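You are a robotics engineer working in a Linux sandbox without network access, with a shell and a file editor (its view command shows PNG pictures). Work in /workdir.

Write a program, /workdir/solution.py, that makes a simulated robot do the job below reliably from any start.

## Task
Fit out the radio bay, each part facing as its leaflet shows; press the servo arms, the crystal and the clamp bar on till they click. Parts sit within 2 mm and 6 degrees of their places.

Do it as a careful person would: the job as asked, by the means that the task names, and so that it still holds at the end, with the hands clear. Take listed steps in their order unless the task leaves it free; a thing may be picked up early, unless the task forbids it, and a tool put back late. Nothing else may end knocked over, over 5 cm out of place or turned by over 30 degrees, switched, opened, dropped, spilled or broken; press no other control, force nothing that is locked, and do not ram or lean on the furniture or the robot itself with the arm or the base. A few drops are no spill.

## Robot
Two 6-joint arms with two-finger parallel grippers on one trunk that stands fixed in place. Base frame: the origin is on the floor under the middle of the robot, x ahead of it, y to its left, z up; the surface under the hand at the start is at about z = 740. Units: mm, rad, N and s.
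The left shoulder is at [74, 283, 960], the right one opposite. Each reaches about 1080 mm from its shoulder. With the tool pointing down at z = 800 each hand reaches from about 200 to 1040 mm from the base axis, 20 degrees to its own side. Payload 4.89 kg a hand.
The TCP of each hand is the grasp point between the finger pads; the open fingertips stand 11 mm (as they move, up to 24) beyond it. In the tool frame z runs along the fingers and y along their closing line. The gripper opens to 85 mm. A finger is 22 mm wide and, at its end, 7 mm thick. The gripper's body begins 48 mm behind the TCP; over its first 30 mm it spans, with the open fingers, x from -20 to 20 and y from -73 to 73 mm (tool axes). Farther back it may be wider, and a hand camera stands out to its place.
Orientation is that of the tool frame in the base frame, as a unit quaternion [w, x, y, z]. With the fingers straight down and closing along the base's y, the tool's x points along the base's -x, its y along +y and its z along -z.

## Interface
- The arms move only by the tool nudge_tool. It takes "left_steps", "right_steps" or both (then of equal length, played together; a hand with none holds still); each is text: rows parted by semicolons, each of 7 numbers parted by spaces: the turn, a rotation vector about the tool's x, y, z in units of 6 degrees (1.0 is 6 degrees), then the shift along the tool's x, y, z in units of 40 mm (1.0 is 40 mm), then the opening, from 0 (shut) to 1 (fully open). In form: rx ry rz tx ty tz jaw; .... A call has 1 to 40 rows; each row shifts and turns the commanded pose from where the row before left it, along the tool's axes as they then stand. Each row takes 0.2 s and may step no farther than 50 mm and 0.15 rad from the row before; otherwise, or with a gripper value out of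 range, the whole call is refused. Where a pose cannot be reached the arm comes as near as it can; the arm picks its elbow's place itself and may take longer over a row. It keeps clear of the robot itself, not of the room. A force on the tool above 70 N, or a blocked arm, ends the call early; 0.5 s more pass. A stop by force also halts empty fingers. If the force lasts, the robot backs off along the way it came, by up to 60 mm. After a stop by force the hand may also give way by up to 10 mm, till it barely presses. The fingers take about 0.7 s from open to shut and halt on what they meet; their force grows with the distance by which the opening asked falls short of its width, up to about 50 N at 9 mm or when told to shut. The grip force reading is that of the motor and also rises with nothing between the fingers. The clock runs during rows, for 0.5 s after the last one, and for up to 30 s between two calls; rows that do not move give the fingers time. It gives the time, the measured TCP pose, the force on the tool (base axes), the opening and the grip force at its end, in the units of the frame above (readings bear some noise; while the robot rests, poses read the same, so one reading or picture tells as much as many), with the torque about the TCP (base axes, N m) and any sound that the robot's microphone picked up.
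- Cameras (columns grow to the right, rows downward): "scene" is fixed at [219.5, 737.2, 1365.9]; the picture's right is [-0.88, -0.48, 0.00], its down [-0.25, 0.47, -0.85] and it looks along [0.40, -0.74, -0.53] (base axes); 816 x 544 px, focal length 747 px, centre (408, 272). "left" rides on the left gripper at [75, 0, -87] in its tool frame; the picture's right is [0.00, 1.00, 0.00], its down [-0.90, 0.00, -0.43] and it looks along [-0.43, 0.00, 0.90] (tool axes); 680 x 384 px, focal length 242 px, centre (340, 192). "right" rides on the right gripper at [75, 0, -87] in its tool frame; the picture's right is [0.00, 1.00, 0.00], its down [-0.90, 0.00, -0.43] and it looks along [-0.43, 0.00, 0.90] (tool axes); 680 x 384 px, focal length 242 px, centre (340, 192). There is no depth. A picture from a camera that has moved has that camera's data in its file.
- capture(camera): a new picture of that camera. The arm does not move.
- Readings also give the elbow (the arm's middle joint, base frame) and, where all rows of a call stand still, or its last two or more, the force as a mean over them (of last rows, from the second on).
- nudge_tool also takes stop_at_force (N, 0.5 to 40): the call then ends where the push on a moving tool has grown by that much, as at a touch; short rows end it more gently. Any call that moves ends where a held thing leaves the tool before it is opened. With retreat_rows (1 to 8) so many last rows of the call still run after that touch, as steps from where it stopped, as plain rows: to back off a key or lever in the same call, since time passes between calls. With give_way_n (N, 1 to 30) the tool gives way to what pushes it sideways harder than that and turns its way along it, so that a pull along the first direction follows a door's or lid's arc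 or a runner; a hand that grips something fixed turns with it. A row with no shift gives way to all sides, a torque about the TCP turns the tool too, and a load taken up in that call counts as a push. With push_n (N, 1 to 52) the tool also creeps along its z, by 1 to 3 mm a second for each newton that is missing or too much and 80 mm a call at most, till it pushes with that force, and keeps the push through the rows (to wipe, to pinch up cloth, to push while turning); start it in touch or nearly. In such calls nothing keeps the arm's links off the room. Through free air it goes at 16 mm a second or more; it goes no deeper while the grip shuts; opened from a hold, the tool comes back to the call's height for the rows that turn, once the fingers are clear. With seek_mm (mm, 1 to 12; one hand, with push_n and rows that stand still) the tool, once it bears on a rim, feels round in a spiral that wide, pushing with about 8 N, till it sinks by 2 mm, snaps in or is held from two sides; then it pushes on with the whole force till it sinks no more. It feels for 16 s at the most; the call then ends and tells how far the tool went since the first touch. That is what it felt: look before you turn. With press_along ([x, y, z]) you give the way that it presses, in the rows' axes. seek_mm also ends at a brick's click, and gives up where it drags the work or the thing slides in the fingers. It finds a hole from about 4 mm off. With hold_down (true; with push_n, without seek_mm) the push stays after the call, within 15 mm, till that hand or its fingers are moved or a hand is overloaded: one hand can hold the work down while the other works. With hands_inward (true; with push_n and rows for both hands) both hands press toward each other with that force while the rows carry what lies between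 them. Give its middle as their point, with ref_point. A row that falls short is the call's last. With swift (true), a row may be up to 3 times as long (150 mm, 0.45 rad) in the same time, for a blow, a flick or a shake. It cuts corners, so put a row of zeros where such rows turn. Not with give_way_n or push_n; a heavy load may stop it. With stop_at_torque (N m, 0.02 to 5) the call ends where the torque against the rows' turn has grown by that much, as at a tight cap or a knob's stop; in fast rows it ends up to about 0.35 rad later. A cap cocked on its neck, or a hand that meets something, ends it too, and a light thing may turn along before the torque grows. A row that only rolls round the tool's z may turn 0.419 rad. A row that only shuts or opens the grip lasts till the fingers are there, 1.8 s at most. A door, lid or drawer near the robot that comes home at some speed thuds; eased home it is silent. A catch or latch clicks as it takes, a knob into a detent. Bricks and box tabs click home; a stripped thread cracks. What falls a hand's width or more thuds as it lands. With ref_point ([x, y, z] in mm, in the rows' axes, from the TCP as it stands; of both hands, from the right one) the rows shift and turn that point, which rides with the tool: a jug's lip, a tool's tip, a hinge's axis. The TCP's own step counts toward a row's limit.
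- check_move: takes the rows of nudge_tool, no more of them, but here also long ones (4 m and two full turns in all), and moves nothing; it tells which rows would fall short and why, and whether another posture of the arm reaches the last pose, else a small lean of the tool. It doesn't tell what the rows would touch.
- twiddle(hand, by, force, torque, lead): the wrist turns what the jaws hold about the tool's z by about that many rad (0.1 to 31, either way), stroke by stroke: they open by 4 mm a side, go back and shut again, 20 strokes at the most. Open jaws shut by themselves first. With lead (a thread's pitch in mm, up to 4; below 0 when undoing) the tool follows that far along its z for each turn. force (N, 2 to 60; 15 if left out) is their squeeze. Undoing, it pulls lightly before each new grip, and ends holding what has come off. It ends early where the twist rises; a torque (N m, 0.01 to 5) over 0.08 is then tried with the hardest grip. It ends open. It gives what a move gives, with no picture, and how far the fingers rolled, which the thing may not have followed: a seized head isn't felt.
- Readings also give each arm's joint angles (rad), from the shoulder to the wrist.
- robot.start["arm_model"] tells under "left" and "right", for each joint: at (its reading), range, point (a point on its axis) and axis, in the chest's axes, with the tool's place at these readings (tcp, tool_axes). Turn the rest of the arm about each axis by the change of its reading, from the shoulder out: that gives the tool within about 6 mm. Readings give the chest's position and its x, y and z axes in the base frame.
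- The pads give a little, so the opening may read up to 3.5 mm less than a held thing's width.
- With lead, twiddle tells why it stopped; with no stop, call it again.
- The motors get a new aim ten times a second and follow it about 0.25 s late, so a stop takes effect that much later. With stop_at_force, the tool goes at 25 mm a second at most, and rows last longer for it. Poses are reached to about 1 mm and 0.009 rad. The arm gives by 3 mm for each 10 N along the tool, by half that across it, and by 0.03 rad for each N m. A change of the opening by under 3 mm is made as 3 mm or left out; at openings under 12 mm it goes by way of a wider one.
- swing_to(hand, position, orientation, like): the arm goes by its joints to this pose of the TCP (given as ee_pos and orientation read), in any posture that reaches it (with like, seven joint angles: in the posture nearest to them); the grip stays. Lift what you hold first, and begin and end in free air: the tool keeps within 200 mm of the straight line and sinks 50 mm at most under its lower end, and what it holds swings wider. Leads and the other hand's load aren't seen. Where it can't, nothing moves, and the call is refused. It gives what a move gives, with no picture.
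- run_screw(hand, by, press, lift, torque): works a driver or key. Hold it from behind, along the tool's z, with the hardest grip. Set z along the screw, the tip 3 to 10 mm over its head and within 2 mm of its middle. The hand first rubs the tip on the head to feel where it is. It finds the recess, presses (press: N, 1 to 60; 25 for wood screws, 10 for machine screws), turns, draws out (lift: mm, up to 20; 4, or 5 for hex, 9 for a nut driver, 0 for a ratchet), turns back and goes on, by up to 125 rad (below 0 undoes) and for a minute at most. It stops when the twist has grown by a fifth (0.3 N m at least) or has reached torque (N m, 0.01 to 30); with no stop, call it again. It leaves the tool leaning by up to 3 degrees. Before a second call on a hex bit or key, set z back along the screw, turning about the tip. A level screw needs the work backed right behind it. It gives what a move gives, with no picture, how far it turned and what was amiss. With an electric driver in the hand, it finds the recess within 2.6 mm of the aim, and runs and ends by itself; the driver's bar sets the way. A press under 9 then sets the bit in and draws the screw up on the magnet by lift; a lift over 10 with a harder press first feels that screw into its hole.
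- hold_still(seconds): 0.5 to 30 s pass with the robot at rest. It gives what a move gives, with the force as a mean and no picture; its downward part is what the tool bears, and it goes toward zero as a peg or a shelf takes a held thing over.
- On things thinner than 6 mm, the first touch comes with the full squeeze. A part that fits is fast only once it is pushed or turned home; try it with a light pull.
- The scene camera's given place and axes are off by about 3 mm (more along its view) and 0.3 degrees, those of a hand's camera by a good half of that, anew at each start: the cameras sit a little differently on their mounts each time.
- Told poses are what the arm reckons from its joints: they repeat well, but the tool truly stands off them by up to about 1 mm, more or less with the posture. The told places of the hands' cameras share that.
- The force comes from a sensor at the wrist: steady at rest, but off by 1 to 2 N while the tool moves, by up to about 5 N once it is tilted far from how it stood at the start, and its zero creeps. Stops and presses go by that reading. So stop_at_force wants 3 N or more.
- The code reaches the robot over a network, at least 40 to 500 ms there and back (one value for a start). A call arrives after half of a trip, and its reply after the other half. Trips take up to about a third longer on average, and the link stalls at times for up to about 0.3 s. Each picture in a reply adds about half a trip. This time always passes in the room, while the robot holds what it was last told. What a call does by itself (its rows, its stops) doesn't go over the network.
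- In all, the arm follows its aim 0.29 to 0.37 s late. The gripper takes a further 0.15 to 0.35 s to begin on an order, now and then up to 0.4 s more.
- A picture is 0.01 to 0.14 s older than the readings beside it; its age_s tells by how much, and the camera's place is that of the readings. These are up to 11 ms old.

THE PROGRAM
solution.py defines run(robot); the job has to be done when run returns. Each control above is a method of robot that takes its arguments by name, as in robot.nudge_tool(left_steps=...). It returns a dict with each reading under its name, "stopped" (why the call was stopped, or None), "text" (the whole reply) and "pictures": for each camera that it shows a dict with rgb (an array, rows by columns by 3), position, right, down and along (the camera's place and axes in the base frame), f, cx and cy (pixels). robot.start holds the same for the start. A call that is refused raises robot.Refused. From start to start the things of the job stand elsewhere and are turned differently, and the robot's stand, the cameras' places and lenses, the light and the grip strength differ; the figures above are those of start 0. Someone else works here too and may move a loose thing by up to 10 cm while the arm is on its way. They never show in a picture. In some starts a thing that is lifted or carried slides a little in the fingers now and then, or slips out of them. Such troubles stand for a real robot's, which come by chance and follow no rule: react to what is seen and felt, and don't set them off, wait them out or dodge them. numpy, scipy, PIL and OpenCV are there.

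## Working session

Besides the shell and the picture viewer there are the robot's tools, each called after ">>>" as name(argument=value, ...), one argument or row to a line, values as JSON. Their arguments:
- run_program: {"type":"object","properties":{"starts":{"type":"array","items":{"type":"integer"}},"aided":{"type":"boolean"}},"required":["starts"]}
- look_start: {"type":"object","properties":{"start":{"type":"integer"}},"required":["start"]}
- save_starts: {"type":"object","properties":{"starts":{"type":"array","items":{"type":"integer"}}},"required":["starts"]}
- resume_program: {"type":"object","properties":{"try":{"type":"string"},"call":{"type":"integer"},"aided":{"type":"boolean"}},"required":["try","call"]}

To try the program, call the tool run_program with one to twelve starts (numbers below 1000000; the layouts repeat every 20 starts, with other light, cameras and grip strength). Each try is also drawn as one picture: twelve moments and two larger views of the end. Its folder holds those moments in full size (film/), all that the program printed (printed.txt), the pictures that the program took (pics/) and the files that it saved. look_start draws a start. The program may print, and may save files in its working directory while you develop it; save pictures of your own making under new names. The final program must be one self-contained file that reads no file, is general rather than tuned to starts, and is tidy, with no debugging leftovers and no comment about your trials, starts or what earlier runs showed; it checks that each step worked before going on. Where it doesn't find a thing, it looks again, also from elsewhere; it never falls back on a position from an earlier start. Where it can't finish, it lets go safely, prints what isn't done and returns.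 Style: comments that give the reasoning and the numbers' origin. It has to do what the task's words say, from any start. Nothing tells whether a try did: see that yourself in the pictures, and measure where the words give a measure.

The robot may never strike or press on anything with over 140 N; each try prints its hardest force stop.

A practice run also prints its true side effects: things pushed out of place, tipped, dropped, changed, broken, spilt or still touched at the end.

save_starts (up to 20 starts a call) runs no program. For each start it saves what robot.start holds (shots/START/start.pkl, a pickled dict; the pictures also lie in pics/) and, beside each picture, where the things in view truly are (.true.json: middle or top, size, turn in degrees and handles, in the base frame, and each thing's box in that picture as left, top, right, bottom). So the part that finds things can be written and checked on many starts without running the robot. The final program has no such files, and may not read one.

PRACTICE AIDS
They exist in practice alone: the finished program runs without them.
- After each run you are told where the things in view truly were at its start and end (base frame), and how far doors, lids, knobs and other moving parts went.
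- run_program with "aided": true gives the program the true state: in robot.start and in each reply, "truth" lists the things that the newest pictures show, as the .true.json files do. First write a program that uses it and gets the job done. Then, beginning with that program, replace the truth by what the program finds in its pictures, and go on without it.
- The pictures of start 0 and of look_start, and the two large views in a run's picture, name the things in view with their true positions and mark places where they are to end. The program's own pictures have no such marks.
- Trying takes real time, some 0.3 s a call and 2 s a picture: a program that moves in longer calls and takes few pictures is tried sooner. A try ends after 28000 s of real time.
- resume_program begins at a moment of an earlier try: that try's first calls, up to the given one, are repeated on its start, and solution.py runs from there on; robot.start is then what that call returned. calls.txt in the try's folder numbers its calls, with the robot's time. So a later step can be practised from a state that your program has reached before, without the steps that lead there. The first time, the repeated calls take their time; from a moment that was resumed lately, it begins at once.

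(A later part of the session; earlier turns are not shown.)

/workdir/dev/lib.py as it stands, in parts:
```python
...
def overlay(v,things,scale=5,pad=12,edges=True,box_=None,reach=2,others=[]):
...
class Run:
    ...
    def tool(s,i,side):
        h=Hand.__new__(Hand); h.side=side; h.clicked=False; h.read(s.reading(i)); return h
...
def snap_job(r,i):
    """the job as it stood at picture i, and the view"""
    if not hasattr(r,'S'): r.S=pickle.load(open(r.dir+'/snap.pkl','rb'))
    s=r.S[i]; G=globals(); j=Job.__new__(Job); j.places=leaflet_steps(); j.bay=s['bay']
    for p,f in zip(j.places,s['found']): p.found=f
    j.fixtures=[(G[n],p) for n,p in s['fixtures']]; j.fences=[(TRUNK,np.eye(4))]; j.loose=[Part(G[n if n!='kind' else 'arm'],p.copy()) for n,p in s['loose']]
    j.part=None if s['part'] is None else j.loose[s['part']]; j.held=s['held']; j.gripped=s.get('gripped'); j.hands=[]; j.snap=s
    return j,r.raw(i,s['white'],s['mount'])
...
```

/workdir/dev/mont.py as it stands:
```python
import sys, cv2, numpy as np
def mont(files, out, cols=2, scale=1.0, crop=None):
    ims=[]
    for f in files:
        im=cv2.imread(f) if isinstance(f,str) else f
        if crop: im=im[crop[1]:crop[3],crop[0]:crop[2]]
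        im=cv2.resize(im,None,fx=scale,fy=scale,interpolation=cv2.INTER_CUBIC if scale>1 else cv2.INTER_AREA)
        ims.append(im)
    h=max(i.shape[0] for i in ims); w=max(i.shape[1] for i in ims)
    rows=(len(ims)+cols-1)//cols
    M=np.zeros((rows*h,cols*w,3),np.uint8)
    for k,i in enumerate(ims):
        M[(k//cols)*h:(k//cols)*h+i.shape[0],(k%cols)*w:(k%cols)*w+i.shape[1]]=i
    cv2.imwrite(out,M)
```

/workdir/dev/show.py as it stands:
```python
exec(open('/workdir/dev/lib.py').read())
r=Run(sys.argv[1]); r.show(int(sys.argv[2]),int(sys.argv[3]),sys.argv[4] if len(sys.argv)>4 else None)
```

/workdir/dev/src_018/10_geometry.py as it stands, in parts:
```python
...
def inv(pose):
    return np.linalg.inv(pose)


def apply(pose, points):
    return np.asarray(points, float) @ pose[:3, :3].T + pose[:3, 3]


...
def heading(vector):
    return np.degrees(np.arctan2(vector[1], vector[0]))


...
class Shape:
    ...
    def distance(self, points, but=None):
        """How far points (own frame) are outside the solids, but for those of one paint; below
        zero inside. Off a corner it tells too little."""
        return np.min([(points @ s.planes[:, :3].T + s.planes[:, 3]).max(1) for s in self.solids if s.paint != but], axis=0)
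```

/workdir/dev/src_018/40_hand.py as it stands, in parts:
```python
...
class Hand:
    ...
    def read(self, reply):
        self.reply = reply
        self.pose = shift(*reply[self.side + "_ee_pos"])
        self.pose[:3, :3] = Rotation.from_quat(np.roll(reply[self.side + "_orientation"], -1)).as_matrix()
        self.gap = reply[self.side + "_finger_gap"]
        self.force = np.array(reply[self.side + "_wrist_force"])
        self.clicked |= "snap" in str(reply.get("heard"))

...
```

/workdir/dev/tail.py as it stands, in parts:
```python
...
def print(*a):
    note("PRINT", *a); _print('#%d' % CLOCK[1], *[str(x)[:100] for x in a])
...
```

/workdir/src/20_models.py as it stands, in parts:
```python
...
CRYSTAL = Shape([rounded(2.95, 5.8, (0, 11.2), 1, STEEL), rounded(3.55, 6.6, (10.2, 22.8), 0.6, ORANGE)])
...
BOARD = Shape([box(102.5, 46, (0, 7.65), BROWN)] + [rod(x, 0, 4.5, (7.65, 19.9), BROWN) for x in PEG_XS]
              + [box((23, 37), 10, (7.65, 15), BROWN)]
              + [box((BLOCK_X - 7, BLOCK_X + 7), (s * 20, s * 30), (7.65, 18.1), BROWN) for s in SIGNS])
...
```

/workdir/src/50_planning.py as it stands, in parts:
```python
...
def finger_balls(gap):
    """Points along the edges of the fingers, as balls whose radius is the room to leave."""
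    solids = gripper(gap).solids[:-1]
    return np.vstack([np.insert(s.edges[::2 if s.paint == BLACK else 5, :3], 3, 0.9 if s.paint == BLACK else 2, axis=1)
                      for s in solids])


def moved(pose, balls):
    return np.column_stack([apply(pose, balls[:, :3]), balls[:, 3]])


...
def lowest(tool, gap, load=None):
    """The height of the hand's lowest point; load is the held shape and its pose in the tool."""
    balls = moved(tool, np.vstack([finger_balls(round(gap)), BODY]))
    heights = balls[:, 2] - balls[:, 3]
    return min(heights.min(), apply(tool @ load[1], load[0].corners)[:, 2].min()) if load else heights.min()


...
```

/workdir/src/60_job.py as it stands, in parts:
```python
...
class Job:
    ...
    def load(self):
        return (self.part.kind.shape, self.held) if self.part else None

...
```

```bash
cd /workdir; cat runs/019_start232/printed.txt; grep -n "place\|PRINT\|real\|SLOW" runs/019_start232/notes.txt | cut -c1-260; python dev/show.py start232 170 250 crystal | cut -c1-220
```

```text
#184 Trouble with a crystal: the left hand was stopped: stopped in row 4 (left hand): the force on the to
#204 Trouble with a crystal: the left hand was stopped: stopped in row 4 (left hand): the force on the to
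#341 Not done: servo arm
102:#13 22s SLOW 59.53
114:#32 84s place servo 0.64 True [ 0.08 -0.37 -0.07 -0.7  -0.07 -0.02]
143:#52 129s place servo 0.62 True [-0.14  0.35 -0.08  1.02  0.16 -0.42]
173:#73 178s place servo 0.63 True [ 0.   -0.32 -0.08 -0.92 -0.05  0.31]
212:#92 215s place servo arm 0.44 True [0.23 0.32 0.04 0.15 0.05 2.82]
214:#100 227s place servo arm 0.47 True [-0.01  0.25  0.02  0.19 -0.01 -1.3 ]
218:#107 238s place servo arm 0.51 True [-0.06 -0.05  0.02  0.34  0.01 -1.27]
257:#126 274s place servo arm 0.50 True [-0.57 -1.06 -0.04  0.13 -0.03  1.34]
261:#133 284s place servo arm 0.53 True [-0.76 -1.81 -0.07  0.16 -0.06  0.91]
300:#152 319s place servo arm 0.56 True [-0.42  0.15  0.03  0.16 -0.07 -1.18]
304:#159 330s place servo arm 0.47 True [-0.55 -0.26  0.04  0.3  -0.1  -1.97]
317:#178 362s place receiver 0.69 True [ 0.12 -0.22 -0.04 -0.6  -0.03 -0.25]
325:#184 380s PRINT Trouble with a crystal: the left hand was stopped: stopped in row 4 (left hand): the force on the tool changed by as much as was asked; the commanded pose now lies on the row's line, as far along as the tool got.
361:#204 430s PRINT Trouble with a crystal: the left hand was stopped: stopped in row 4 (left hand): the force on the tool changed by as much as was asked; the commanded pose now lies on the row's line, as far along as the tool got.
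448:#286 599s place crystal 0.68 True [ 0.75 -0.3   0.03 -0.04 -0.06  0.95]
452:#293 609s place crystal 0.77 True [ 0.2  -0.23  0.01 -0.12 -0.09  1.29]
465:#313 647s place pack 0.59 True [-0.69  0.6   0.1   0.16  0.02 -0.52]
478:#332 674s place clamp bar 0.88 True [-0.24  0.96  0.06  0.25  0.04  0.16]
483:#340 687s place clamp bar 0.91 True [-0.11  0.11  0.   -0.42  0.11  0.1 ]
484:#341 692s PRINT Not done: servo arm
485:#341 692s real 846.52 longest [59.53 14]
170 r rows 4 {'stop_at_': 6} -> [648.3 -66.6 825.2] F [-0.2 -0.1  0.7] gap 29.9 
171 look r true [504.0, 138.0, 751.0] yaw -101.0 tilt 90 intool [154.54 197.28  73.41]
       #171 352s held [0.73 0.70 0.70 0.09] [-0.1   0.31  0.27] [ 0.05  0.36 -0.16]
       #171 352s bay [0.71] [0.48 0.13 0.   0.   0.   0.04]
172 r rows 3 {'stop_at_': 6} -> [648.2 -66.5 822. ] F [-0.7 -0.6  0. ] gap 29.9 
173 r rows 4 {'stop_at_': 10, 'give_way': 2} -> [648.4 -66.1 813.5] F [-0.4  0.2  2.8] gap 29.9 
174 look r true [504.0, 138.0, 751.0] yaw -101.0 tilt 90 intool [154.89 197.28  59.2 ]
       #174 356s held [0.66 0.63 0.14 0.15] [-0.04  0.34  0.23] [ 0.05  0.24 -0.08]
       #174 356s bay [0.73] [-0.28 -0.11  0.    0.    0.    0.04]
       #174 356s in? [ 0.05  0.35 -0.28  0.1  -0.19 -0.3 ] [-0.4  0.2  2.8]
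175 r rows 1 {} -> [648.6 -66.3 812.4] F [0.  0.8 0.1] gap 40.0 
176 r rows 4 {} -> [648.1 -66.4 857.4] F [ 0.4  0.  -1.1] gap 40.0 
177 r rows 1 {} -> [648.1 -66.4 857.4] F [ 0.4 -0.3 -1.2] gap 60.0 
178 look r true [504.0, 138.0, 751.0] yaw -101.0 tilt 90 intool [155.22 197.64 103.5 ]
       #178 362s bay [0.82] [ 0.09 -0.06  0.    0.    0.    0.02]
       #178 362s place receiver 0.69 True [ 0.12 -0.22 -0.04 -0.6  -0.03 -0.25]
       #178 362s plan crystal left False 25.20 [502.74 126.58 751.2 ] [-0.12 -0.7  -0.71] [620. 160. 740.]
179 r rows 14 {} -> [ 450.4 -451.  1049.8] F [ 0.4  0.5 -0.4] gap 60.0 
180 l rows 17 {} -> [522.7 239.4 858.3] F [ 1.5  0.7 -1.3] gap 25.7 
181 look l true [504.0, 138.0, 751.0] yaw -101.0 tilt 90 intool [ -2.43   2.12 148.78]
       #181 371s sight crystal [0.78 0.36] [ 0.    2.18  0.37  7.06  0.   -0.  ]
182 l rows 5 {'stop_at_': 8} -> [516.1 177.6 796.5] F [ 1.   0.7 -2.1] gap 25.7 
183 look l true [504.0, 138.0, 751.0] yaw -101.0 tilt 90 intool [-2.83  0.36 61.45]
       #183 376s trial crystal 747.65 [-1. -0. -0.] [503.59 138.01 751.2 ] 0.70 0.70
       #183 376s trial crystal 747.65 [-1. -0. -0.] [509.3  140.16 751.2 ] 0.38 0.38
       #183 376s trial crystal 747.65 [-1. -0. -0.] [509.36 140.36 751.2 ] 0.40 0.40
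       #183 376s trial crystal 747.65 [-1. -0. -0.] [507.96 147.63 751.2 ] 0.34 0.34
       #183 376s sight crystal [0.76 0.38 0.70 0.38] [ 0.    0.5  -0.29  1.73 -0.   -0.  ]
184 l rows 4 {'stop_at_': 6} -> [510.  154.1 772.4] F [ 1.  -0.4 -1.2] gap 25.7  4 (left hand): the force on the tool changed by as much as was asked; the commanded pose now li
       #184 380s PRINT Trouble with a crystal: the left hand was stopped: stopped in row 4 (left hand): the force on the tool changed by as much as was asked; the commanded pose
185 l rows 6 {} -> [536.7 236.5 858.5] F [ 1.7 -0.1 -2.1] gap 25.7 
186 l rows 16 {} -> [470.5 239.8 985.1] F [-0.2  0.  -0.5] gap 85.2 
187 look l true [504.0, 138.0, 751.0] yaw -101.0 tilt 90 intool [ -34.84 -100.26  234.57]
188 l rows 9 {} -> [729.3 239.7 984.6] F [-0.3  0.2 -0.5] gap 85.2 
189 look l true [504.0, 138.0, 751.0] yaw -101.0 tilt 90 intool [ 225.56 -102.62  232.94]
190 l rows 11 {} -> [ 559.6  184.5 1000.3] F [ 0.  -0.2 -0.7] gap 85.2 
191 look l true [504.0, 138.0, 751.0] yaw -101.0 tilt 90 intool [188.25 -46.94 172.52]
192 l rows 11 {} -> [ 450.4  449.3 1050.2] F [ 0.2 -0.3 -0.5] gap 85.2 
193 r rows 10 {} -> [ 470.  -169.7  985.1] F [-0.4 -0.7 -0.3] gap 85.2 
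194 look r true [504.0, 138.0, 751.0] yaw -101.0 tilt 90 intool [-36.78 307.02 234.57]
195 r rows 9 {} -> [ 729.9 -170.7  984.5] F [0.1 0.3 0.2] gap 85.2 
196 look r true [504.0, 138.0, 751.0] yaw -101.0 tilt 90 intool [223.11 309.58 235.02]
197 r rows 10 {} -> [ 560.  -115.2  999.7] F [ 0.  -0.3  0.3] gap 85.2 
198 look r true [504.0, 138.0, 751.0] yaw -101.0 tilt 90 intool [188.26 253.2  171.89]
       #198 404s trial crystal 747.65 [-1. -0. -0.] [503.57 138.16 751.2 ] 0.54 0.54
       #198 404s trial crystal 747.65 [-1. -0. -0.] [504.52 137.86 751.2 ] 0.63 0.63
       #198 404s trial crystal 747.65 [-1. -0. -0.] [508.45 138.94 751.2 ] 0.41 0.41
       #198 404s trial crystal 747.65 [-1. -0. -0.] [508.16 148.   751.2 ] 0.39 0.39
       #198 404s trial crystal 747.65 [0. 0. 1.] [502.62 136.03 759.05] 0.23 0.23
       #198 404s trial crystal 747.65 [0. 0. 1.] [502.58 136.08 759.05] 0.23 0.23
       #198 404s trial crystal 747.65 [0. 0. 1.] [502.38 135.16 759.05] 0.23 0.23
       #198 404s trial crystal 747.65 [0. 0. 1.] [502.56 135.56 759.05] 0.26 0.26
       #198 404s trial crystal 747.65 [0. 1. 0.] [508.11 147.95 754.25] 0.33 0.33
       #198 404s trial crystal 747.65 [0. 1. 0.] [503.43 138.76 754.25] 0.38 0.38
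       #198 404s trial crystal 747.65 [0. 1. 0.] [507.46 137.08 754.25] 0.33 0.33
       #198 404s trial crystal 747.65 [0. 1. 0.] [508.87 139.28 754.25] 0.27 0.27
       #198 404s trial crystal 747.65 [-0. -0. -1.] [506.66 147.94 759.05] 0.24 0.24
       #198 404s trial crystal 747.65 [-0. -0. -1.] [506.57 147.54 759.05] 0.25 0.25
       #198 404s trial crystal 747.65 [-0. -0. -1.] [506.63 147.95 759.05] 0.25 0.25
       #198 404s trial crystal 747.65 [-0. -0. -1.] [506.12 146.98 759.05] 0.25 0.25
       #198 404s trial crystal 740.00 [-1. -0. -0.] [507.53 145.54 743.55] 0.27 0.27
       #198 404s trial crystal 740.00 [-1. -0. -0.] [511.31 146.08 743.55] 0.09 0.09
       #198 404s trial crystal 740.00 [0. 0. 1.] [504.57 140.92 751.4 ] 0.27 0.27
       #198 404s trial crystal 740.00 [0. 0. 1.] [504.94 144.15 751.4 ] 0.36 0.36
       #198 404s trial crystal 740.00 [0. 0. 1.] [504.61 140.94 751.4 ] 0.27 0.27
       #198 404s trial crystal 740.00 [0. 0. 1.] [505.43 145.27 751.4 ] 0.28 0.28
       #198 404s trial crystal 740.00 [0. 1. 0.] [510.23 147.45 746.6 ] 0.27 0.27
       #198 404s trial crystal 740.00 [0. 1. 0.] [506.35 136.4  746.6 ] 0.27 0.27
       #198 404s trial crystal 740.00 [0. 1. 0.] [506.89 136.36 746.6 ] 0.29 0.29
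       #198 404s trial crystal 740.00 [0. 1. 0.] [510.98 143.57 746.6 ] 0.27 0.27
       #198 404s trial crystal 740.00 [-0. -0. -1.] [508.96 155.63 751.4 ] 0.15 0.15
       #198 404s trial crystal 740.00 [-0. -0. -1.] [508.94 155.21 751.4 ] 0.14 0.14
       #198 404s trial crystal 740.00 [-0. -0. -1.] [508.91 155.51 751.4 ] 0.15 0.15
       #198 404s trial crystal 740.00 [-0. -0. -1.] [509.01 155.54 751.4 ] 0.14 0.14
       #198 404s propped [[[503.86 137.95 752.43] [-0.98  0.22  0.01] 0.49] [[503.9  137.97 752.41] [-0.97  0.26  0.02] 0.48] [[504.34 137.86 752.4 ] [-0.92  0.26  0.28] 0.41]]
       #198 404s survey [[clamp bar [479.00 -0.00 758.00] [0.00 0.00 1.00]] [pack [501.00 -85.00 740.00] [0.00 0.00 1.00]] [crystal [503.00 127.00 751.00] [-1.00 -0.00 -0.00]]]
       #198 404s plan crystal left False 25.20 [502.58 126.63 751.2 ] [-0.13 -0.78 -0.62] [620. 160. 740.]
199 r rows 11 {} -> [ 449.6 -449.  1050.4] F [-0.5  0.2  0.3] gap 85.2 
200 l rows 23 {} -> [527.2 265.1 857.1] F [ 1.9  0.6 -2.2] gap 25.7 
201 look l true [504.0, 138.0, 751.0] yaw -101.0 tilt 90 intool [ -3.58   1.04 167.14]
       #201 421s sight crystal [0.89 0.35] [ 0.    2.    0.22  7.62  0.   -0.  ]
202 l rows 5 {'stop_at_': 8} -> [517.1 182.  792.4] F [ 1.8  0.3 -2.2] gap 25.7 
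203 look l true [504.0, 138.0, 751.0] yaw -101.0 tilt 90 intool [-4.24 -0.89 61.67]
       #203 427s sight crystal [0.87 0.33] [ 0.    0.37 -0.24  0.77 -0.   -0.  ]
204 l rows 4 {'stop_at_': 6} -> [510.1 156.3 771. ] F [ 1.5  0.  -1.3] gap 25.7  4 (left hand): the force on the tool changed by as much as was asked; the commanded pose now li
       #204 430s PRINT Trouble with a crystal: the left hand was stopped: stopped in row 4 (left hand): the force on the tool changed by as much as was asked; the commanded pose
205 l rows 6 {} -> [544.2 261.  857.6] F [ 1.8 -0.3 -2.3] gap 25.7 
206 l rows 14 {} -> [470.1 239.7 985.3] F [ 0.1  0.3 -0.3] gap 85.2 
207 look l true [504.0, 138.0, 751.0] yaw -101.0 tilt 90 intool [ -34.37 -101.7   234.23]
208 l rows 9 {} -> [730.2 239.6 984.5] F [-0.1  0.5 -0.4] gap 85.2 
209 look l true [504.0, 138.0, 751.0] yaw -101.0 tilt 90 intool [ 225.26 -101.13  234.61]
210 l rows 11 {} -> [559.4 185.3 999.8] F [ 0.5  0.1 -0.8] gap 85.2 
211 look l true [504.0, 138.0, 751.0] yaw -101.0 tilt 90 intool [188.18 -46.86 172.05]
212 l rows 9 {} -> [340.1 334.9 929.5] F [ 0.1  0.1 -0.2] gap 85.2 
213 look l true [504.0, 138.0, 751.0] yaw -101.0 tilt 90 intool [-163.9  -197.26  178.11]
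214 l rows 8 {} -> [560.5 365.  930. ] F [ 0.3 -0.4 -0.4] gap 85.2 
215 look l true [504.0, 138.0, 751.0] yaw -101.0 tilt 90 intool [-102.69 -210.89  178.17]
216 l rows 9 {} -> [800.1 335.2 930. ] F [-0.2 -0.3 -1. ] gap 85.2 
217 look l true [504.0, 138.0, 751.0] yaw -101.0 tilt 90 intool [ -84.13 -345.32  179.66]
218 l rows 15 {} -> [779.6  74.8 959.6] F [ 0.3  0.5 -0.6] gap 85.2 
219 look l true [504.0, 138.0, 751.0] yaw -101.0 tilt 90 intool [276.43  62.37 207.75]
220 l rows 9 {} -> [600.1  34.6 929.9] F [ 0.9  0.2 -0.6] gap 85.2 
221 look l true [504.0, 138.0, 751.0] yaw -101.0 tilt 90 intool [  6.61 141.53 178.49]
222 l rows 8 {} -> [400.2  74.5 930.4] F [ 0.2  0.1 -0.4] gap 85.2 
223 look l true [504.0, 138.0, 751.0] yaw -101.0 tilt 90 intool [-105.     63.29  178.77]
224 l rows 12 {} -> [ 449.8  449.7 1050.6] F [ 0.2 -0.2 -0.4] gap 85.2 
225 r rows 10 {} -> [ 469.8 -168.6  985.7] F [-0.4  0.3  0.5] gap 85.2 
226 look r true [504.0, 138.0, 751.0] yaw -101.0 tilt 90 intool [-32.03 305.79 236.06]
227 r rows 9 {} -> [ 729.9 -169.6  986.3] F [-0.7  0.3  0. ] gap 85.2 
228 look r true [504.0, 138.0, 751.0] yaw -101.0 tilt 90 intool [227.6  305.75 236.07]
229 r rows 10 {} -> [ 559.2 -114.9 1000.9] F [ 1.4 -0.2  0.2] gap 85.2 
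230 look r true [504.0, 138.0, 751.0] yaw -101.0 tilt 90 intool [188.6  251.82 174.57]
231 r rows 9 {} -> [ 339.8 -264.5  930.3] F [-0.2  0.8  0. ] gap 85.2 
232 look r true [504.0, 138.0, 751.0] yaw -101.0 tilt 90 intool [-165.09  401.84  179.96]
233 r rows 9 {} -> [ 559.9 -295.2  930.4] F [-0.6  0.6 -0.6] gap 85.2 
234 look r true [504.0, 138.0, 751.0] yaw -101.0 tilt 90 intool [-236.24  368.72  176.65]
235 r rows 9 {} -> [ 799.8 -265.1  929.8] F [-1.1 -0.1 -0.5] gap 85.2 
236 look r true [504.0, 138.0, 751.0] yaw -101.0 tilt 90 intool [-278.07  415.09  179.82]
237 r rows 15 {} -> [780.2  -5.7 959.7] F [-0.8  0.1 -0.3] gap 85.2 
238 look r true [504.0, 138.0, 751.0] yaw -101.0 tilt 90 intool [274.94 144.12 210.07]
239 r rows 9 {} -> [600.4  34.4 930.4] F [-0.2 -0.2  0.3] gap 85.2 
240 look r true [504.0, 138.0, 751.0] yaw -101.0 tilt 90 intool [140.97  17.02 179.02]
241 r rows 8 {} -> [400.1  -4.5 930.6] F [-0.3  0.2 -1.4] gap 85.2 
242 look r true [504.0, 138.0, 751.0] yaw -101.0 tilt 90 intool [-103.46  141.57  180.58]
       #242 489s trial crystal 747.65 [-1. -0. -0.] [503.85 137.49 751.2 ] 0.68 0.68
       #242 489s trial crystal 747.65 [-1. -0. -0.] [503.94 137.52 751.2 ] 0.64 0.64
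       #242 489s trial crystal 747.65 [-1. -0. -0.] [510.26 145.29 751.2 ] 0.30 0.30
       #242 489s trial crystal 747.65 [-1. -0. -0.] [507.7  147.37 751.2 ] 0.38 0.38
       #242 489s trial crystal 747.65 [0. 0. 1.] [502.32 138.64 759.05] 0.16 0.16
       #242 489s trial crystal 747.65 [0. 0. 1.] [503.12 138.3  759.05] 0.17 0.17
       #242 489s trial crystal 747.65 [0. 0. 1.] [500.12 140.94 759.05] 0.13 0.13
       #242 489s trial crystal 747.65 [0. 0. 1.] [505.09 137.79 759.05] 0.15 0.15
       #242 489s trial crystal 747.65 [0. 1. 0.] [507.81 149.74 754.25] 0.35 0.35
       #242 489s trial crystal 747.65 [0. 1. 0.] [503.43 139.11 754.25] 0.43 0.43
       #242 489s trial crystal 747.65 [0. 1. 0.] [503.71 138.99 754.25] 0.45 0.45
       #242 489s trial crystal 747.65 [0. 1. 0.] [512.02 140.75 754.25] 0.30 0.30
       #242 489s trial crystal 747.65 [-0. -0. -1.] [506.5  145.61 759.05] 0.18 0.18
       #242 489s trial crystal 747.65 [-0. -0. -1.] [506.28 144.94 759.05] 0.16 0.16
       #242 489s trial crystal 747.65 [-0. -0. -1.] [506.46 143.44 759.05] 0.14 0.14
       #242 489s trial crystal 747.65 [-0. -0. -1.] [506.56 143.82 759.05] 0.22 0.22
       #242 489s trial crystal 740.00 [-1. -0. -0.] [507.01 140.14 743.55] 0.28 0.28
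       #242 489s trial crystal 740.00 [-1. -0. -0.] [509.1  138.7  743.55] 0.23 0.23
       #242 489s trial crystal 740.00 [-1. -0. -0.] [510.64 138.08 743.55] 0.22 0.22
       #242 489s trial crystal 740.00 [-1. -0. -0.] [507.47 152.95 743.55] 0.14 0.14
       #242 489s trial crystal 740.00 [0. 0. 1.] [505.68 140.9  751.4 ] 0.29 0.29
       #242 489s trial crystal 740.00 [0. 0. 1.] [505.91 140.96 751.4 ] 0.30 0.30
       #242 489s trial crystal 740.00 [0. 0. 1.] [504.85 141.24 751.4 ] 0.26 0.26
       #242 489s trial crystal 740.00 [0. 0. 1.] [505.96 140.94 751.4 ] 0.30 0.30
       #242 489s trial crystal 740.00 [0. 1. 0.] [510.62 146.27 746.6 ] 0.22 0.22
       #242 489s trial crystal 740.00 [0. 1. 0.] [504.06 138.46 746.6 ] 0.30 0.30
       #242 489s trial crystal 740.00 [0. 1. 0.] [511.45 142.69 746.6 ] 0.28 0.28
       #242 489s trial crystal 740.00 [0. 1. 0.] [511.47 142.71 746.6 ] 0.28 0.28
       #242 489s trial crystal 740.00 [-0. -0. -1.] [511.95 150.76 751.4 ] 0.12 0.12
       #242 489s trial crystal 740.00 [-0. -0. -1.] [512.17 150.55 751.4 ] 0.11 0.11
       #242 489s trial crystal 740.00 [-0. -0. -1.] [512.67 150.67 751.4 ] 0.12 0.12
       #242 489s trial crystal 740.00 [-0. -0. -1.] [512.09 150.74 751.4 ] 0.12 0.12
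       #242 489s propped [[[504.   137.69 751.81] [-0.98  0.18 -0.06] 0.53] [[504.1  137.61 751.73] [-1.    0.08 -0.04] 0.68] [[504.1  137.7  752.62] [ 0.93  0.37 -0.06] 0.53]]
       #242 489s survey [[clamp bar [479.00 -1.00 758.00] [0.00 0.00 1.00]] [pack [501.00 -86.00 740.00] [0.00 0.00 1.00]] [crystal [501.00 127.00 752.00] [-1.00 -0.00 -0.00]]]
       #242 489s plan crystal left False 25.20 [500.71 126.73 752.17] [-0.09 -0.01 -1.  ] [616.59 149.12 743.55]
243 r rows 14 {} -> [ 450.4 -450.4 1049.7] F [-0.6  0.3 -0.7] gap 85.2 
244 l rows 19 {} -> [516.3 145.2 862.1] F [-0.4 -0.4 -0.3] gap 25.7 
245 look l true [504.0, 138.0, 751.0] yaw -101.0 tilt 90 intool [  6.59   0.27 111.82]
       #245 514s sight crystal [0.82 0.39] [ 0.08  1.15  0.29  1.45 -0.12  0.06]
246 l rows 4 {'stop_at_': 8} -> [510.9 144.3 808.9] F [-0.3 -0.1  0.1] gap 25.7 
247 look l true [504.0, 138.0, 751.0] yaw -101.0 tilt 90 intool [ 5.77  0.09 58.36]
       #247 518s sight crystal [0.81 0.36] [-0.01 -0.27 -0.19 -0.46  0.04 -0.02]
248 l rows 4 {'stop_at_': 6} -> [507.9 144.3 773.4] F [-0.2 -0.2  0.4] gap 25.7 
249 l rows 1 {} -> [508.  144.2 773.5] F [0.5 0.2 0.4] gap 13.9 
```

```bash
cd /workdir; grep -h "real\|SLOW" runs/019_*/notes.txt; grep "plan\|PRINT\|survey\|sight " runs/019_start234/notes.txt | cut -c1-230 | sed -n '18,80p'
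```

```text
#13 29s SLOW 48.95
#268 673s real 800.02 longest [48.95 14]
#13 22s SLOW 59.53
#341 692s real 846.52 longest [59.53 14]
#13 24s SLOW 48.80
#271 551s real 687.79 longest [48.80 14]
#13 28s SLOW 56.75
#457 1172s real 1184.38 longest [56.75 14]
#13 23s SLOW 43.66
#257 476s real 617.35 longest [43.66 14]
#13 23s SLOW 89.70
#260 525s real 721.63 longest [89.70 14]
#125 297s sight servo arm [0.77 0.72] [-0.59 -0.18  0.    0.    0.   -0.17]
#127 301s sight servo arm [0.80 0.75] [-0.23 -0.18  0.    0.   -0.    0.37]
#150 345s plan receiver left True 42.00 [495.8  -55.06 740.  ] [ 0. -0. -1.] [0. 0. 0.]
#152 350s sight receiver [0.92 0.28] [-0.34 -0.81  0.    0.   -0.    0.12]
#154 354s sight receiver [0.50 0.15 0.00 0.00] [ 0.   -0.    0.    0.   -0.   -0.01]
#154 354s PRINT Trouble with a receiver: the receiver isn't where it was.
#168 385s survey [[clamp bar [506.00 35.00 758.00] [0.00 0.00 1.00]] [pack [662.00 -151.00 740.00] [0.00 0.00 1.00]] [receiver [465.00 -129.00 740.00] [0.00 0.00 1.00]] [crystal [596.00 -74.00 744.00] [-1.00 -0.00 -0.00]]]
#168 385s plan receiver left True 42.00 [ 465.29 -128.91  740.  ] [ 0. -0. -1.] [0. 0. 0.]
#171 398s sight receiver [0.91 0.28] [-0.01 -1.21 -0.    0.   -0.    0.23]
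#173 402s sight receiver [0.92 0.29] [-0.13  0.35 -0.   -0.   -0.   -0.  ]
#188 434s plan crystal right False 25.20 [595.66 -73.98 743.55] [ 0.66  0.25 -0.71] [ 500. -100.  740.]
#191 444s sight crystal [0.75 0.36 0.69 0.00] [ 0.    0.07 -0.21  2.67 -0.    0.  ]
#193 452s sight crystal [0.75 0.29 0.51 0.25] [ 0.   -0.25  0.49 -0.28 -0.    0.  ]
#201 480s plan crystal left True 25.20 [ 500. -100.  740.] [ 0.  0. -1.] [0. 0. 0.]
#204 489s sight crystal [0.71 0.66 0.66 0.00] [-1.27 -0.45  0.   -0.   -0.    2.5 ]
#206 495s sight crystal [0.75 0.69 0.69 0.63] [ 0.22 -0.04 -0.   -0.   -0.   -0.8 ]
#228 543s plan pack left True 40.40 [ 661.82 -151.27  740.  ] [ 0.  0. -1.] [0. 0. 0.]
#230 550s sight pack [0.99 0.94] [ 0.15 -1.08 -0.   -0.   -0.    0.14]
#232 554s sight pack [1.02 0.96] [ 0.04 -0.03  0.   -0.   -0.   -0.12]
#237 565s PRINT Trouble with a pack: the left hand was stopped: stopped in row 5 (left hand): the held thing left the tool; the commanded pose is now the measured one.
#252 595s survey [[clamp bar [506.00 35.00 758.00] [0.00 0.00 1.00]] [pack [618.00 -157.00 740.00] [0.00 0.00 1.00]]]
#252 595s plan pack left True 40.40 [ 618.24 -156.59  740.  ] [ 0. -0. -1.] [0. 0. 0.]
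#255 610s sight pack [0.94 0.88] [ 1.45 -0.61 -0.    0.   -0.    0.54]
#257 614s sight pack [0.91 0.85] [-0.08 -0.39  0.    0.    0.    0.35]
#257 614s plan pack right False 63.50 [ 631.13 -159.34  754.5 ] [ 0.68 -0.2  -0.71] [ 500. -100.  740.]
#260 630s sight pack [0.92 0.86] [0.   0.45 0.9  1.03 0.   0.  ]
#262 636s sight pack [0.88 0.82] [ 0.    0.06  0.12 -0.16  0.   -0.  ]
#270 661s plan pack left True 40.40 [ 500. -100.  740.] [ 0.  0. -1.] [0. 0. 0.]
#273 672s sight pack [0.93 0.87] [-0.07 -1.11  0.    0.    0.    0.2 ]
#275 677s sight pack [0.95 0.89] [ 0.13 -0.14  0.    0.    0.   -0.07]
#275 677s plan pack right False 63.50 [ 511.12 -109.29  754.5 ] [ 0.5  -0.5  -0.71] [ 500. -100.  740.]
#278 690s sight pack [0.92 0.86] [ 0.    0.17  0.85  0.11  0.   -0.  ]
#280 696s sight pack [0.86 0.80] [ 0.    0.48 -0.13  0.49  0.    0.  ]
#288 722s plan pack left True 40.40 [ 500. -100.  740.] [ 0.  0. -1.] [0. 0. 0.]
#291 734s sight pack [0.98 0.92] [-0.12 -1.31  0.    0.    0.    0.46]
#293 738s sight pack [0.97 0.91] [ 0.08 -0.11  0.    0.    0.   -0.08]
#293 738s plan pack right False 63.50 [ 511.35 -109.2   754.5 ] [ 0.5  -0.5  -0.71] [ 500. -100.  740.]
#296 751s sight pack [0.92 0.86] [ 0.    0.48  0.88  0.18  0.   -0.  ]
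#298 757s sight pack [0.88 0.81] [ 0.    0.03 -0.11  0.03  0.    0.  ]
#302 768s PRINT Trouble with a pack: the right hand was stopped: stopped in row 10 (right hand): the held thing left the tool; the commanded pose is now the measured one.
#344 859s survey [[clamp bar [505.00 36.00 758.00] [0.00 0.00 1.00]] [pack [436.00 -62.00 740.00] [0.00 0.00 1.00]]]
#344 859s plan pack left True 40.40 [436.   -61.85 740.  ] [ 0. -0. -1.] [0. 0. 0.]
#346 870s sight pack [1.01 0.94] [-0.97 -0.54 -0.   -0.   -0.    0.66]
#348 874s sight pack [1.02 0.96] [ 0.08  0.05 -0.   -0.   -0.    0.01]
#348 874s plan pack right False 63.50 [436.44 -46.45 754.5 ] [ 0.04  0.71 -0.71] [ 440. -100.  740.]
#351 885s sight pack [0.80 0.73] [ 0.   -1.21  1.61  0.52  0.    0.  ]
#353 891s sight pack [0.83 0.77] [ 0.   -0.   -0.5  -0.39  0.    0.  ]
#361 920s plan pack left True 40.40 [ 440. -100.  740.] [ 0.  0. -1.] [0. 0. 0.]
#364 931s sight pack [0.95 0.89] [-0.39 -0.57  0.    0.    0.    0.3 ]
#366 936s sight pack [0.96 0.89] [ 0.07 -0.1   0.    0.    0.   -0.2 ]
#366 936s plan pack right False 41.00 [ 450.96 -109.99  754.5 ] [-0. -0. -1.] [ 470.27 -110.24  754.2 ]
#369 946s sight pack [0.83 0.76] [ 0.    0.38 -0.33 -0.03  0.    0.  ]
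#371 950s sight pack [0.85 0.78] [0.   0.08 0.09 0.59 0.   0.  ]
#379 972s plan pack right False 63.50 [ 470.27 -110.24  754.2 ] [ 0.44 -0.43 -0.79] [ 480. -100.  740.]
#381 977s sight pack [0.92 0.85] [ 0.    0.29 -2.63 -0.27 -0.    0.  ]
#383 982s sight pack [0.94 0.87] [-0.    0.04  0.03 -0.06  0.    0.  ]
#391 1009s plan pack left True 40.40 [ 480. -100.  740.] [ 0.  0. -1.] [0. 0. 0.]
#394 1018s sight pack [0.95 0.89] [-0.73 -1.36  0.    0.    0.   -0.86]
#396 1022s sight pack [0.96 0.90] [ 0.08 -0.21  0.    0.    0.   -0.18]
#396 1022s plan pack right False 63.50 [ 491.63 -109.79  754.5 ] [ 0.49 -0.51 -0.71] [ 500. -100.  740.]
#399 1035s sight pack [0.92 0.86] [ 0.    0.13  0.63 -0.03  0.   -0.  ]
#401 1041s sight pack [0.86 0.79] [ 0.    0.16  0.09 -0.11  0.   -0.  ]
#409 1068s plan pack left True 40.40 [ 500. -100.  740.] [ 0.  0. -1.] [0. 0. 0.]
```

```bash
cd /workdir; export OMP_NUM_THREADS=1 OPENBLAS_NUM_THREADS=1; cat > /tmp/t.py <<'E'
exec(open('/workdir/dev/lib.py').read())
r=Run('start232')
for i in (183,203):
    j,v=snap_job(r,i); print([(p[:3,3],heading(p[:3,0])) for s,p in j.fixtures if s is BOARD])
    print([t for t in r.log[i][2]['truth'] if 'board' in t['name'] or 'crystal' in t['name']])
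    h=r.tool(i+1,'left'); print(h.pose[:3,3], h.reply['text'][:600])
    b=[p for s,p in j.fixtures if s is BOARD][0]
    balls=moved(h.pose,finger_balls(26)); d=BOARD.distance(apply(inv(b),balls[:,:3])); k=d.argmin(); print(d.min(),apply(inv(b),balls[k,:3]),finger_balls(26)[k])
    part=[p for p in j.loose if p.kind is crystal][0]
    print('goal',(part.pose@j.snap['move']['grasp'])[:3,3])
    cv2.imwrite('dev/m%d.png'%(1 if i==183 else 2),overlay(v,[(BOARD,b),(CRYSTAL,part.pose)],scale=3,box_=(170,40,510,330)))
E
python /tmp/t.py
```

```text
[(array([470.23,  81.78, 740.  ]), np.float64(-83.88394124041545))]
[{'name': 'receiver crystal', 'centre': [504.0, 138.0, 751.0], 'size': [7.0, 14.0, 23.0], 'yaw': -101.0, 'tilt': 90, 'foot_top_z': [748.0, 755.0]}, {'name': 'small parts board', 'centre': [470.0, 81.0, 752.0], 'size': [205.0, 92.0, 24.0], 'yaw': -84.0, 'tilt': 0, 'foot_top_z': [740.0, 763.0]}]
[510.  154.1 772.4] t: 379.9
left_ee_pos: [510.0, 154.1, 772.4]
left_orientation: [-0.309, -0.542, 0.748, -0.225]
left_wrist_force: [1.0, -0.4, -1.2]
left_mean force: [1.59, 1.42, 0.33]
left_torque: [-0.23, 0.28, -0.19]
left_finger_gap: 25.7
left_grasp_force: 0.2
left_joint angles: [-0.063, 0.539, 0.0, 2.115, 2.302, 0.853, 1.058]
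left_elbow: [279.0, 427.0, 1325.0]
right_ee_pos: [451.1, -450.7, 1049.5]
right_orientation: [-0.002, -0.003, 1.0, 0.001]
right_wrist_force: [-0.3, 0.1, -0.1]
right_mean force: [0.06, 0.07, 0.0]
right_torque: [-0.04, -0.04, 0.04]
right_finger_gap: 60.0
right_grasp_force: 0.1
right_joint a
2.18591754280269 [-68.    25.72   9.84] [-9.89 19.8  21.97  0.9 ]
goal [508.46 153.51 771.95]
[(array([470.26,  81.59, 740.  ]), np.float64(-83.85125105037507))]
[{'name': 'receiver crystal', 'centre': [504.0, 138.0, 751.0], 'size': [7.0, 14.0, 23.0], 'yaw': -101.0, 'tilt': 90, 'foot_top_z': [748.0, 755.0]}, {'name': 'small parts board', 'centre': [470.0, 81.0, 752.0], 'size': [205.0, 92.0, 24.0], 'yaw': -84.0, 'tilt': 0, 'foot_top_z': [740.0, 763.0]}]
[510.1 156.3 771. ] t: 429.9
left_ee_pos: [510.1, 156.3, 771.0]
left_orientation: [-0.355, -0.53, 0.727, -0.256]
left_wrist_force: [1.5, 0.0, -1.3]
left_mean force: [2.56, 1.27, -0.69]
left_torque: [-0.26, 0.31, -0.26]
left_finger_gap: 25.7
left_grasp_force: 0.4
left_joint angles: [-0.101, 0.578, 0.0, 2.094, 2.194, 0.768, 0.951]
left_elbow: [292.1, 437.1, 1316.1]
right_ee_pos: [449.4, -449.5, 1050.2]
right_orientation: [0.002, 0.002, 1.0, 0.002]
right_wrist_force: [-0.2, 0.0, 0.4]
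right_mean force: [-0.29, 0.0, 0.28]
right_torque: [-0.03, -0.02, 0.02]
right_finger_gap: 85.2
right_grasp_force: 0.2
right_joint angl
1.9971378039773295 [-65.94  30.71   9.65] [-10.3   13.68  21.56   0.9 ]
goal [509.57 155.55 770.6 ]
```

View /workdir/dev/m1.png

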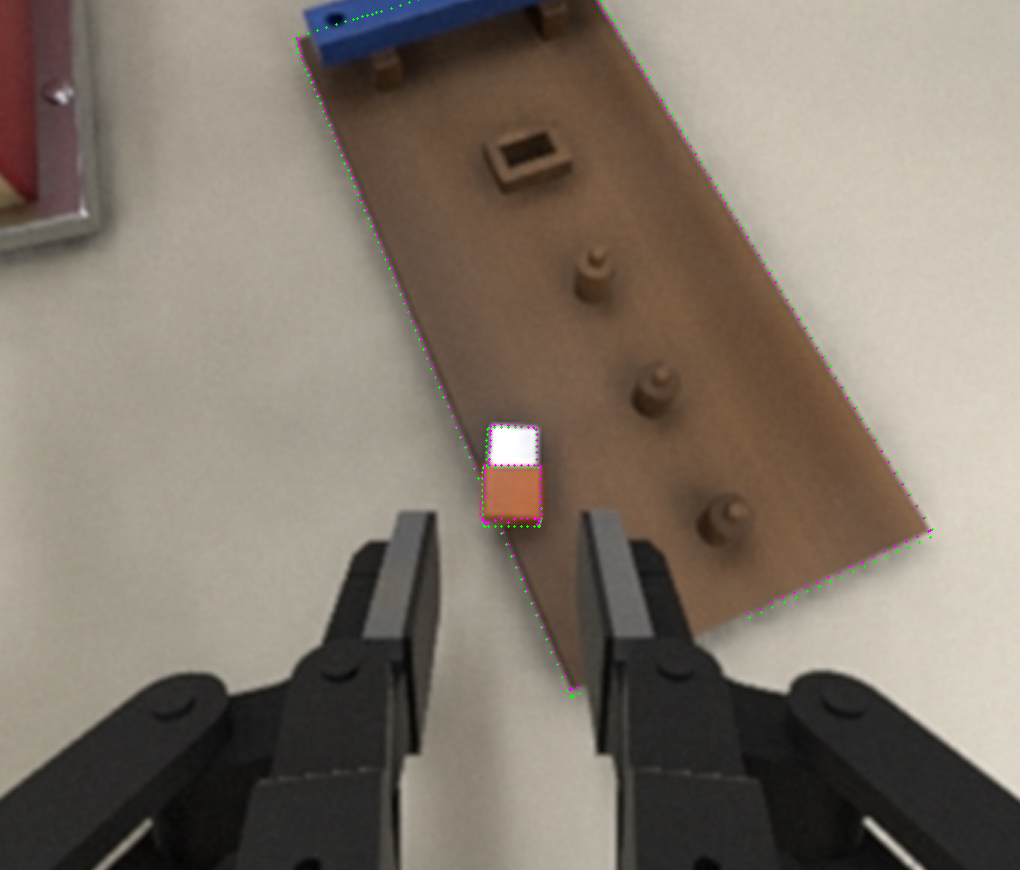

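```bash
cd /workdir; export OMP_NUM_THREADS=1 OPENBLAS_NUM_THREADS=1; cat > /tmp/t.py <<'E'
exec(open('/workdir/dev/lib.py').read())
r=Run('start232')
for i in (180,182,184,185,200,202,204,205):
    q=r.log[i][2]; print(i,q['t'],q['left_ee_pos'],q['left_wrist_force'],q.get('left_mean force'),q['left_torque'],r.log[i][1]['left_steps'] if i in (184,204) else '')
print(r.log[184][2]['text'][600:])
# all tilted takes: clearance and outcome
for d in sorted(glob.glob('runs/01[4-9]_*/snap.pkl')):
    r=Run(d.split('/')[1]); S=pickle.load(open(d,'rb'))
    for i in sorted(S):
        if S[i]['by']=='reach' and i+2<len(r.log) and r.log[i+1][1].get('stop_at_force')==6 and S[i]['move'] and not S[i]['move']['final']:
            side=r.log[i][1]['camera']; h=r.tool(i+1,side)
            print(d[5:17],i,side[0],'w',S[i]['move']['width'],'low %.1f'%(lowest(h.pose,h.gap)+.9-740),'tilt %.0f'%np.degrees(np.arccos(-h.pose[2,2])),'camup %.1f'%h.pose[2,0],h.force,r.log[i+1][2].get(side+'_mean force'),bool(r.log[i+1][2]['stopped']))
E
python /tmp/t.py
```

```text
180 370.8 [522.7, 239.4, 858.3] [1.5, 0.7, -1.3] [1.7, 0.44, -1.47] [-0.19, 0.23, -0.19] 
182 376.1 [516.1, 177.6, 796.5] [1.0, 0.7, -2.1] [1.39, 0.64, -2.01] [-0.28, 0.22, -0.13] 
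184 379.9 [510.0, 154.1, 772.4] [1.0, -0.4, -1.2] [1.59, 1.42, 0.33] [-0.23, 0.28, -0.19] -0.20658 0.00242 0.20138 0.00870 -0.02029 0.18188 0.29647;0.00000 0.00000 0.00000 -0.00000 0.00000 0.70000 0.29647;0.00000 0.00000 0.00000 0.00000 0.00000 0.00000 0.29647;0.00000 0.00000 0.00000 0.00000 0.00000 0.00000 0.29647
185 381.9 [536.7, 236.5, 858.5] [1.7, -0.1, -2.1] [1.38, 0.28, -1.57] [-0.19, 0.29, -0.25] 
200 421.0 [527.2, 265.1, 857.1] [1.9, 0.6, -2.2] [1.93, 0.31, -2.14] [-0.3, 0.27, -0.28] 
202 426.9 [517.1, 182.0, 792.4] [1.8, 0.3, -2.2] [1.68, 0.19, -2.01] [-0.26, 0.31, -0.26] 
204 429.9 [510.1, 156.3, 771.0] [1.5, 0.0, -1.3] [2.56, 1.27, -0.69] [-0.26, 0.31, -0.26] -0.09483 0.00438 0.08997 0.00229 -0.01302 0.18034 0.29647;-0.00000 -0.00000 0.00000 0.00000 0.00000 0.70000 0.29647;0.00000 0.00000 0.00000 0.00000 0.00000 0.00000 0.29647;0.00000 0.00000 0.00000 0.00000 0.00000 0.00000 0.29647
205 431.8 [544.2, 261.0, 857.6] [1.8, -0.3, -2.3] [1.58, 0.27, -1.83] [-0.21, 0.28, -0.31] 
ngles: [-0.428, -0.274, 0.0, 2.042, 1.765, 1.571, -0.431]
right_elbow: [-41.1, -366.0, 1368.9]
left joints allow a turn about the tool's z of: [4.014, -1.92]
chest position: [0.1, -0.0, 960.0]
chest axes: [[1.0, 0.0, 0.0], [0.0, 1.0, 0.0001], [0.0, -0.0001, 1.0]]
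stopped in row 4 (left hand): the force on the tool changed by as much as was asked; the commanded pose now lies on the row's line, as far along as the tool got
017_start224 17 r w None low 15.1 tilt 0 camup 0.0 [0.6 0.3 0.4] [0.48, 0.3, 0.46] False
017_start224 27 r w None low 26.7 tilt 0 camup 0.0 [0.3 0.4 0.5] [0.43, 0.26, 0.26] False
017_start224 37 r w None low 36.7 tilt 0 camup -0.0 [ 0.8 -0.4  0.8] [0.66, -0.18, 0.64] False
017_start224 48 l w None low 52.7 tilt 0 camup -0.0 [ 0.3  0.1 -0.1] [0.27, 0.08, 0.18] False
017_start224 59 r w None low 33.9 tilt 0 camup -0.0 [ 0.3 -0.2 -0.2] [0.62, -0.03, -0.19] False
018_start227 91 l w 53.8 low 4.3 tilt 45 camup 0.7 [-1.6 -0.4 -1. ] [-1.26, -0.18, -1.26] False
018_start227 122 l w 37.2 low 15.4 tilt 0 camup 0.0 [-0.2  0.6  0.2] [-0.1, 0.55, 0.0] False
018_start227 144 l w 37.2 low 12.6 tilt 0 camup 0.0 [-0.2  0.4  0.3] [-0.34, 0.57, 0.35] False
018_start227 190 l w 40.0 low 2.9 tilt 0 camup 0.0 [-0.4  0.9  0.7] [-0.42, 0.73, 0.53] False
018_start227 202 l w 53.8 low 4.4 tilt 45 camup 0.7 [ 2.2  1.6 -0.4] [2.03, 1.49, -0.34] False
018_start227 265 l w 53.8 low 31.2 tilt 3 camup 0.1 [-0.5  0.6  0.1] [-0.43, 0.63, 0.28] False
018_start227 326 l w None low 59.3 tilt 0 camup -0.0 [-0.4  0.6  0.2] [-0.15, 0.54, 0.12] False
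018_start227 375 l w None low 59.0 tilt 0 camup -0.0 [0.  0.6 0.4] [-0.09, 0.08, 0.2] False
018_start227 424 l w None low 58.9 tilt 0 camup 0.0 [-0.4 -0.2  0.8] [-0.17, -0.14, 0.65] False
018_start227 473 l w None low 59.3 tilt 0 camup 0.0 [-0.4  0.4  0.5] [-0.43, 0.27, 0.33] False
018_start227 498 l w None low 59.3 tilt 0 camup -0.0 [-0.3  0.2  0.4] [-0.38, 0.17, 0.46] False
018_start227 523 l w None low 59.0 tilt 0 camup -0.0 [0.  0.4 0.3] [-0.1, 0.27, 0.35] False
018_start227 572 l w None low 59.9 tilt 0 camup 0.0 [-0.1  0.2  0.1] [-0.01, 0.04, 0.04] False
018_start227 621 l w None low 59.6 tilt 0 camup 0.0 [-0.3 -0.2 -0.4] [-0.27, 0.01, -0.17] False
018_start227 670 l w None low 59.6 tilt 0 camup -0.0 [-0.3 -0.3  0. ] [-0.27, -0.23, 0.12] False
018_start227 793 l w 13.2 low 1.1 tilt 0 camup 0.0 [-0.6  0.   0. ] [-0.63, 0.09, -0.05] False
018_start227 805 l w 13.2 low 2.0 tilt 45 camup 0.7 [-0.9  0.5  0.3] [-0.66, 0.74, -0.67] False
018_start227 901 l w 51.5 low 3.2 tilt 45 camup -0.7 [ 0.2 -0.4  1.8] [0.02, -0.63, 1.74] False
018_start227 918 r w 29.0 low 7.3 tilt 0 camup 0.0 [ 0.6 -0.2  0.5] [0.6, -0.22, 0.58] False
018_start227 931 l w 51.5 low 3.3 tilt 45 camup 0.7 [-2.1 -1.  -0.9] [-2.13, -0.98, -1.04] False
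018_start227 953 l w 51.5 low 3.5 tilt 45 camup 0.7 [-2.3 -0.8 -1.2] [-2.14, -0.57, -1.34] False
018_start230 91 l w 53.8 low 46.2 tilt 45 camup -0.7 [-1.   0.5  0.3] [-0.92, 0.42, 0.46] False
018_start230 123 r w 53.8 low 3.7 tilt 38 camup 0.6 [-2.1  1.2 -0.6] [-1.91, 1.21, -0.79] False
018_start230 162 r w 37.2 low 2.6 tilt 0 camup -0.0 [ 0.1 -0.2 -0.4] [0.11, -0.22, -0.3] False
018_start230 175 l w 53.8 low 4.4 tilt 45 camup -0.7 [-0.1 -3.8 -1.7] [-0.24, -3.81, -1.74] False
018_start230 233 l w None low 62.1 tilt 0 camup 0.0 [-0.5 -1.5  0.2] [-0.43, -1.15, 0.37] False
018_start230 336 l w None low 18.7 tilt 0 camup 0.0 [-0.5 -0.7  0.6] [-0.42, -0.87, 0.54] False
018_start230 347 l w None low 19.3 tilt 0 camup -0.0 [-0.1 -0.6  0.6] [0.0, -0.6, 0.6] False
018_start230 358 l w 9.4 low 5.6 tilt 0 camup 0.0 [ 1.8 -0.5  2.7] [1.34, -0.58, 2.46] False
018_start230 370 l w 37.6 low 2.1 tilt 52 camup 0.8 [ 3.9 -3.   0.4] [3.76, -2.84, 0.5] False
018_start230 415 r w 37.6 low 2.0 tilt 52 camup 0.8 [ 2.4 -4.2 -2.2] [2.48, -4.12, -2.2] False
018_start230 463 r w 37.6 low 1.8 tilt 52 camup 0.8 [ 2.6 -4.7  0.3] [2.71, -4.72, 0.08] False
018_start230 508 l w 9.4 low 2.1 tilt 0 camup 0.0 [-0.1 -1.   0.5] [-0.31, -1.06, 0.39] False
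018_start230 521 r w 37.6 low 2.5 tilt 52 camup 0.8 [ 2.2 -4.  -1.8] [2.28, -4.1, -1.9] False
018_start230 730 r w 13.2 low 1.6 tilt 0 camup 0.0 [-0.7 -1.1  0.9] [-0.72, -0.89, 0.86] False
018_start230 742 r w 13.2 low 1.9 tilt 45 camup 0.7 [-3.4  1.6 -0.7] [-3.5, 1.5, 0.08] False
018_start230 844 r w 29.0 low 7.4 tilt 0 camup 0.0 [-1.5 -0.7  1.1] [-1.3, -0.84, 1.13] False
018_start230 856 r w 51.5 low 3.4 tilt 38 camup -0.6 [-1.9 -0.7 -0.2] [-1.87, -0.88, -0.22] False
018_start230 872 r w 51.5 low 3.4 tilt 45 camup 0.7 [-2.7 -0.7 -0.9] [-2.39, -0.78, -0.9] False
019_start231 183 l w 13.2 low 2.2 tilt 45 camup 0.7 [ 1.2 -2.5  1.4] [1.16, -2.42, 1.25] False
019_start232 183 l w 13.2 low 9.8 tilt 45 camup 0.7 [ 1.  -0.4 -1.2] [1.59, 1.42, 0.33] True
019_start232 203 l w 13.2 low 9.5 tilt 52 camup 0.8 [ 1.5  0.  -1.3] [2.56, 1.27, -0.69] True
019_start232 247 l w 13.2 low 7.9 tilt 5 camup 0.0 [-0.2 -0.2  0.4] [0.05, 0.03, 0.23] False
019_start232 259 l w 13.2 low 1.8 tilt 45 camup 0.7 [ 2.1  0.5 -0.9] [1.72, 0.63, -1.27] False
019_start233 56 l w 53.8 low 22.0 tilt 20 camup 0.3 [0.8 0.2 1.6] [1.17, 0.4, 1.61] False
019_start233 189 r w 13.2 low 2.3 tilt 45 camup 0.7 [3.1 0.5 4.3] [2.76, 0.72, 4.09] False
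019_start234 193 r w 13.2 low 2.0 tilt 45 camup -0.7 [1.4 0.4 3.5] [1.2, 0.2, 2.74] False
019_start234 262 r w 51.5 low 3.4 tilt 45 camup 0.7 [ 0.5 -0.4  1.4] [0.48, -0.17, 1.17] False
019_start234 280 r w 51.5 low 3.2 tilt 45 camup 0.7 [ 1.  -0.1  0.7] [0.87, -0.18, 0.8] False
019_start234 298 r w 51.5 low 2.8 tilt 45 camup 0.7 [ 0.7 -0.2  1. ] [0.44, -0.12, 0.97] False
019_start234 353 r w 51.5 low 3.2 tilt 45 camup 0.7 [1.9 0.2 1. ] [1.78, 0.23, 0.93] False
019_start234 371 r w 29.0 low 7.3 tilt 0 camup -0.0 [0.4 0.1 0.7] [0.19, 0.18, 0.36] False
019_start234 383 r w 51.5 low 3.5 tilt 38 camup -0.6 [0.1 0.1 0.5] [0.16, 0.13, 0.6] False
019_start234 401 r w 51.5 low 3.5 tilt 45 camup 0.7 [0.8 0.2 0.5] [0.71, 0.4, 0.86] False
019_start235 175 r w 13.2 low 2.8 tilt 45 camup 0.7 [-1.3  2.2  5.1] [-0.97, 2.06, 4.74] False
019_start236 176 l w 13.2 low 1.8 tilt 45 camup 0.7 [-1.8 -0.1  3.5] [-1.26, -0.03, 2.98] False
```

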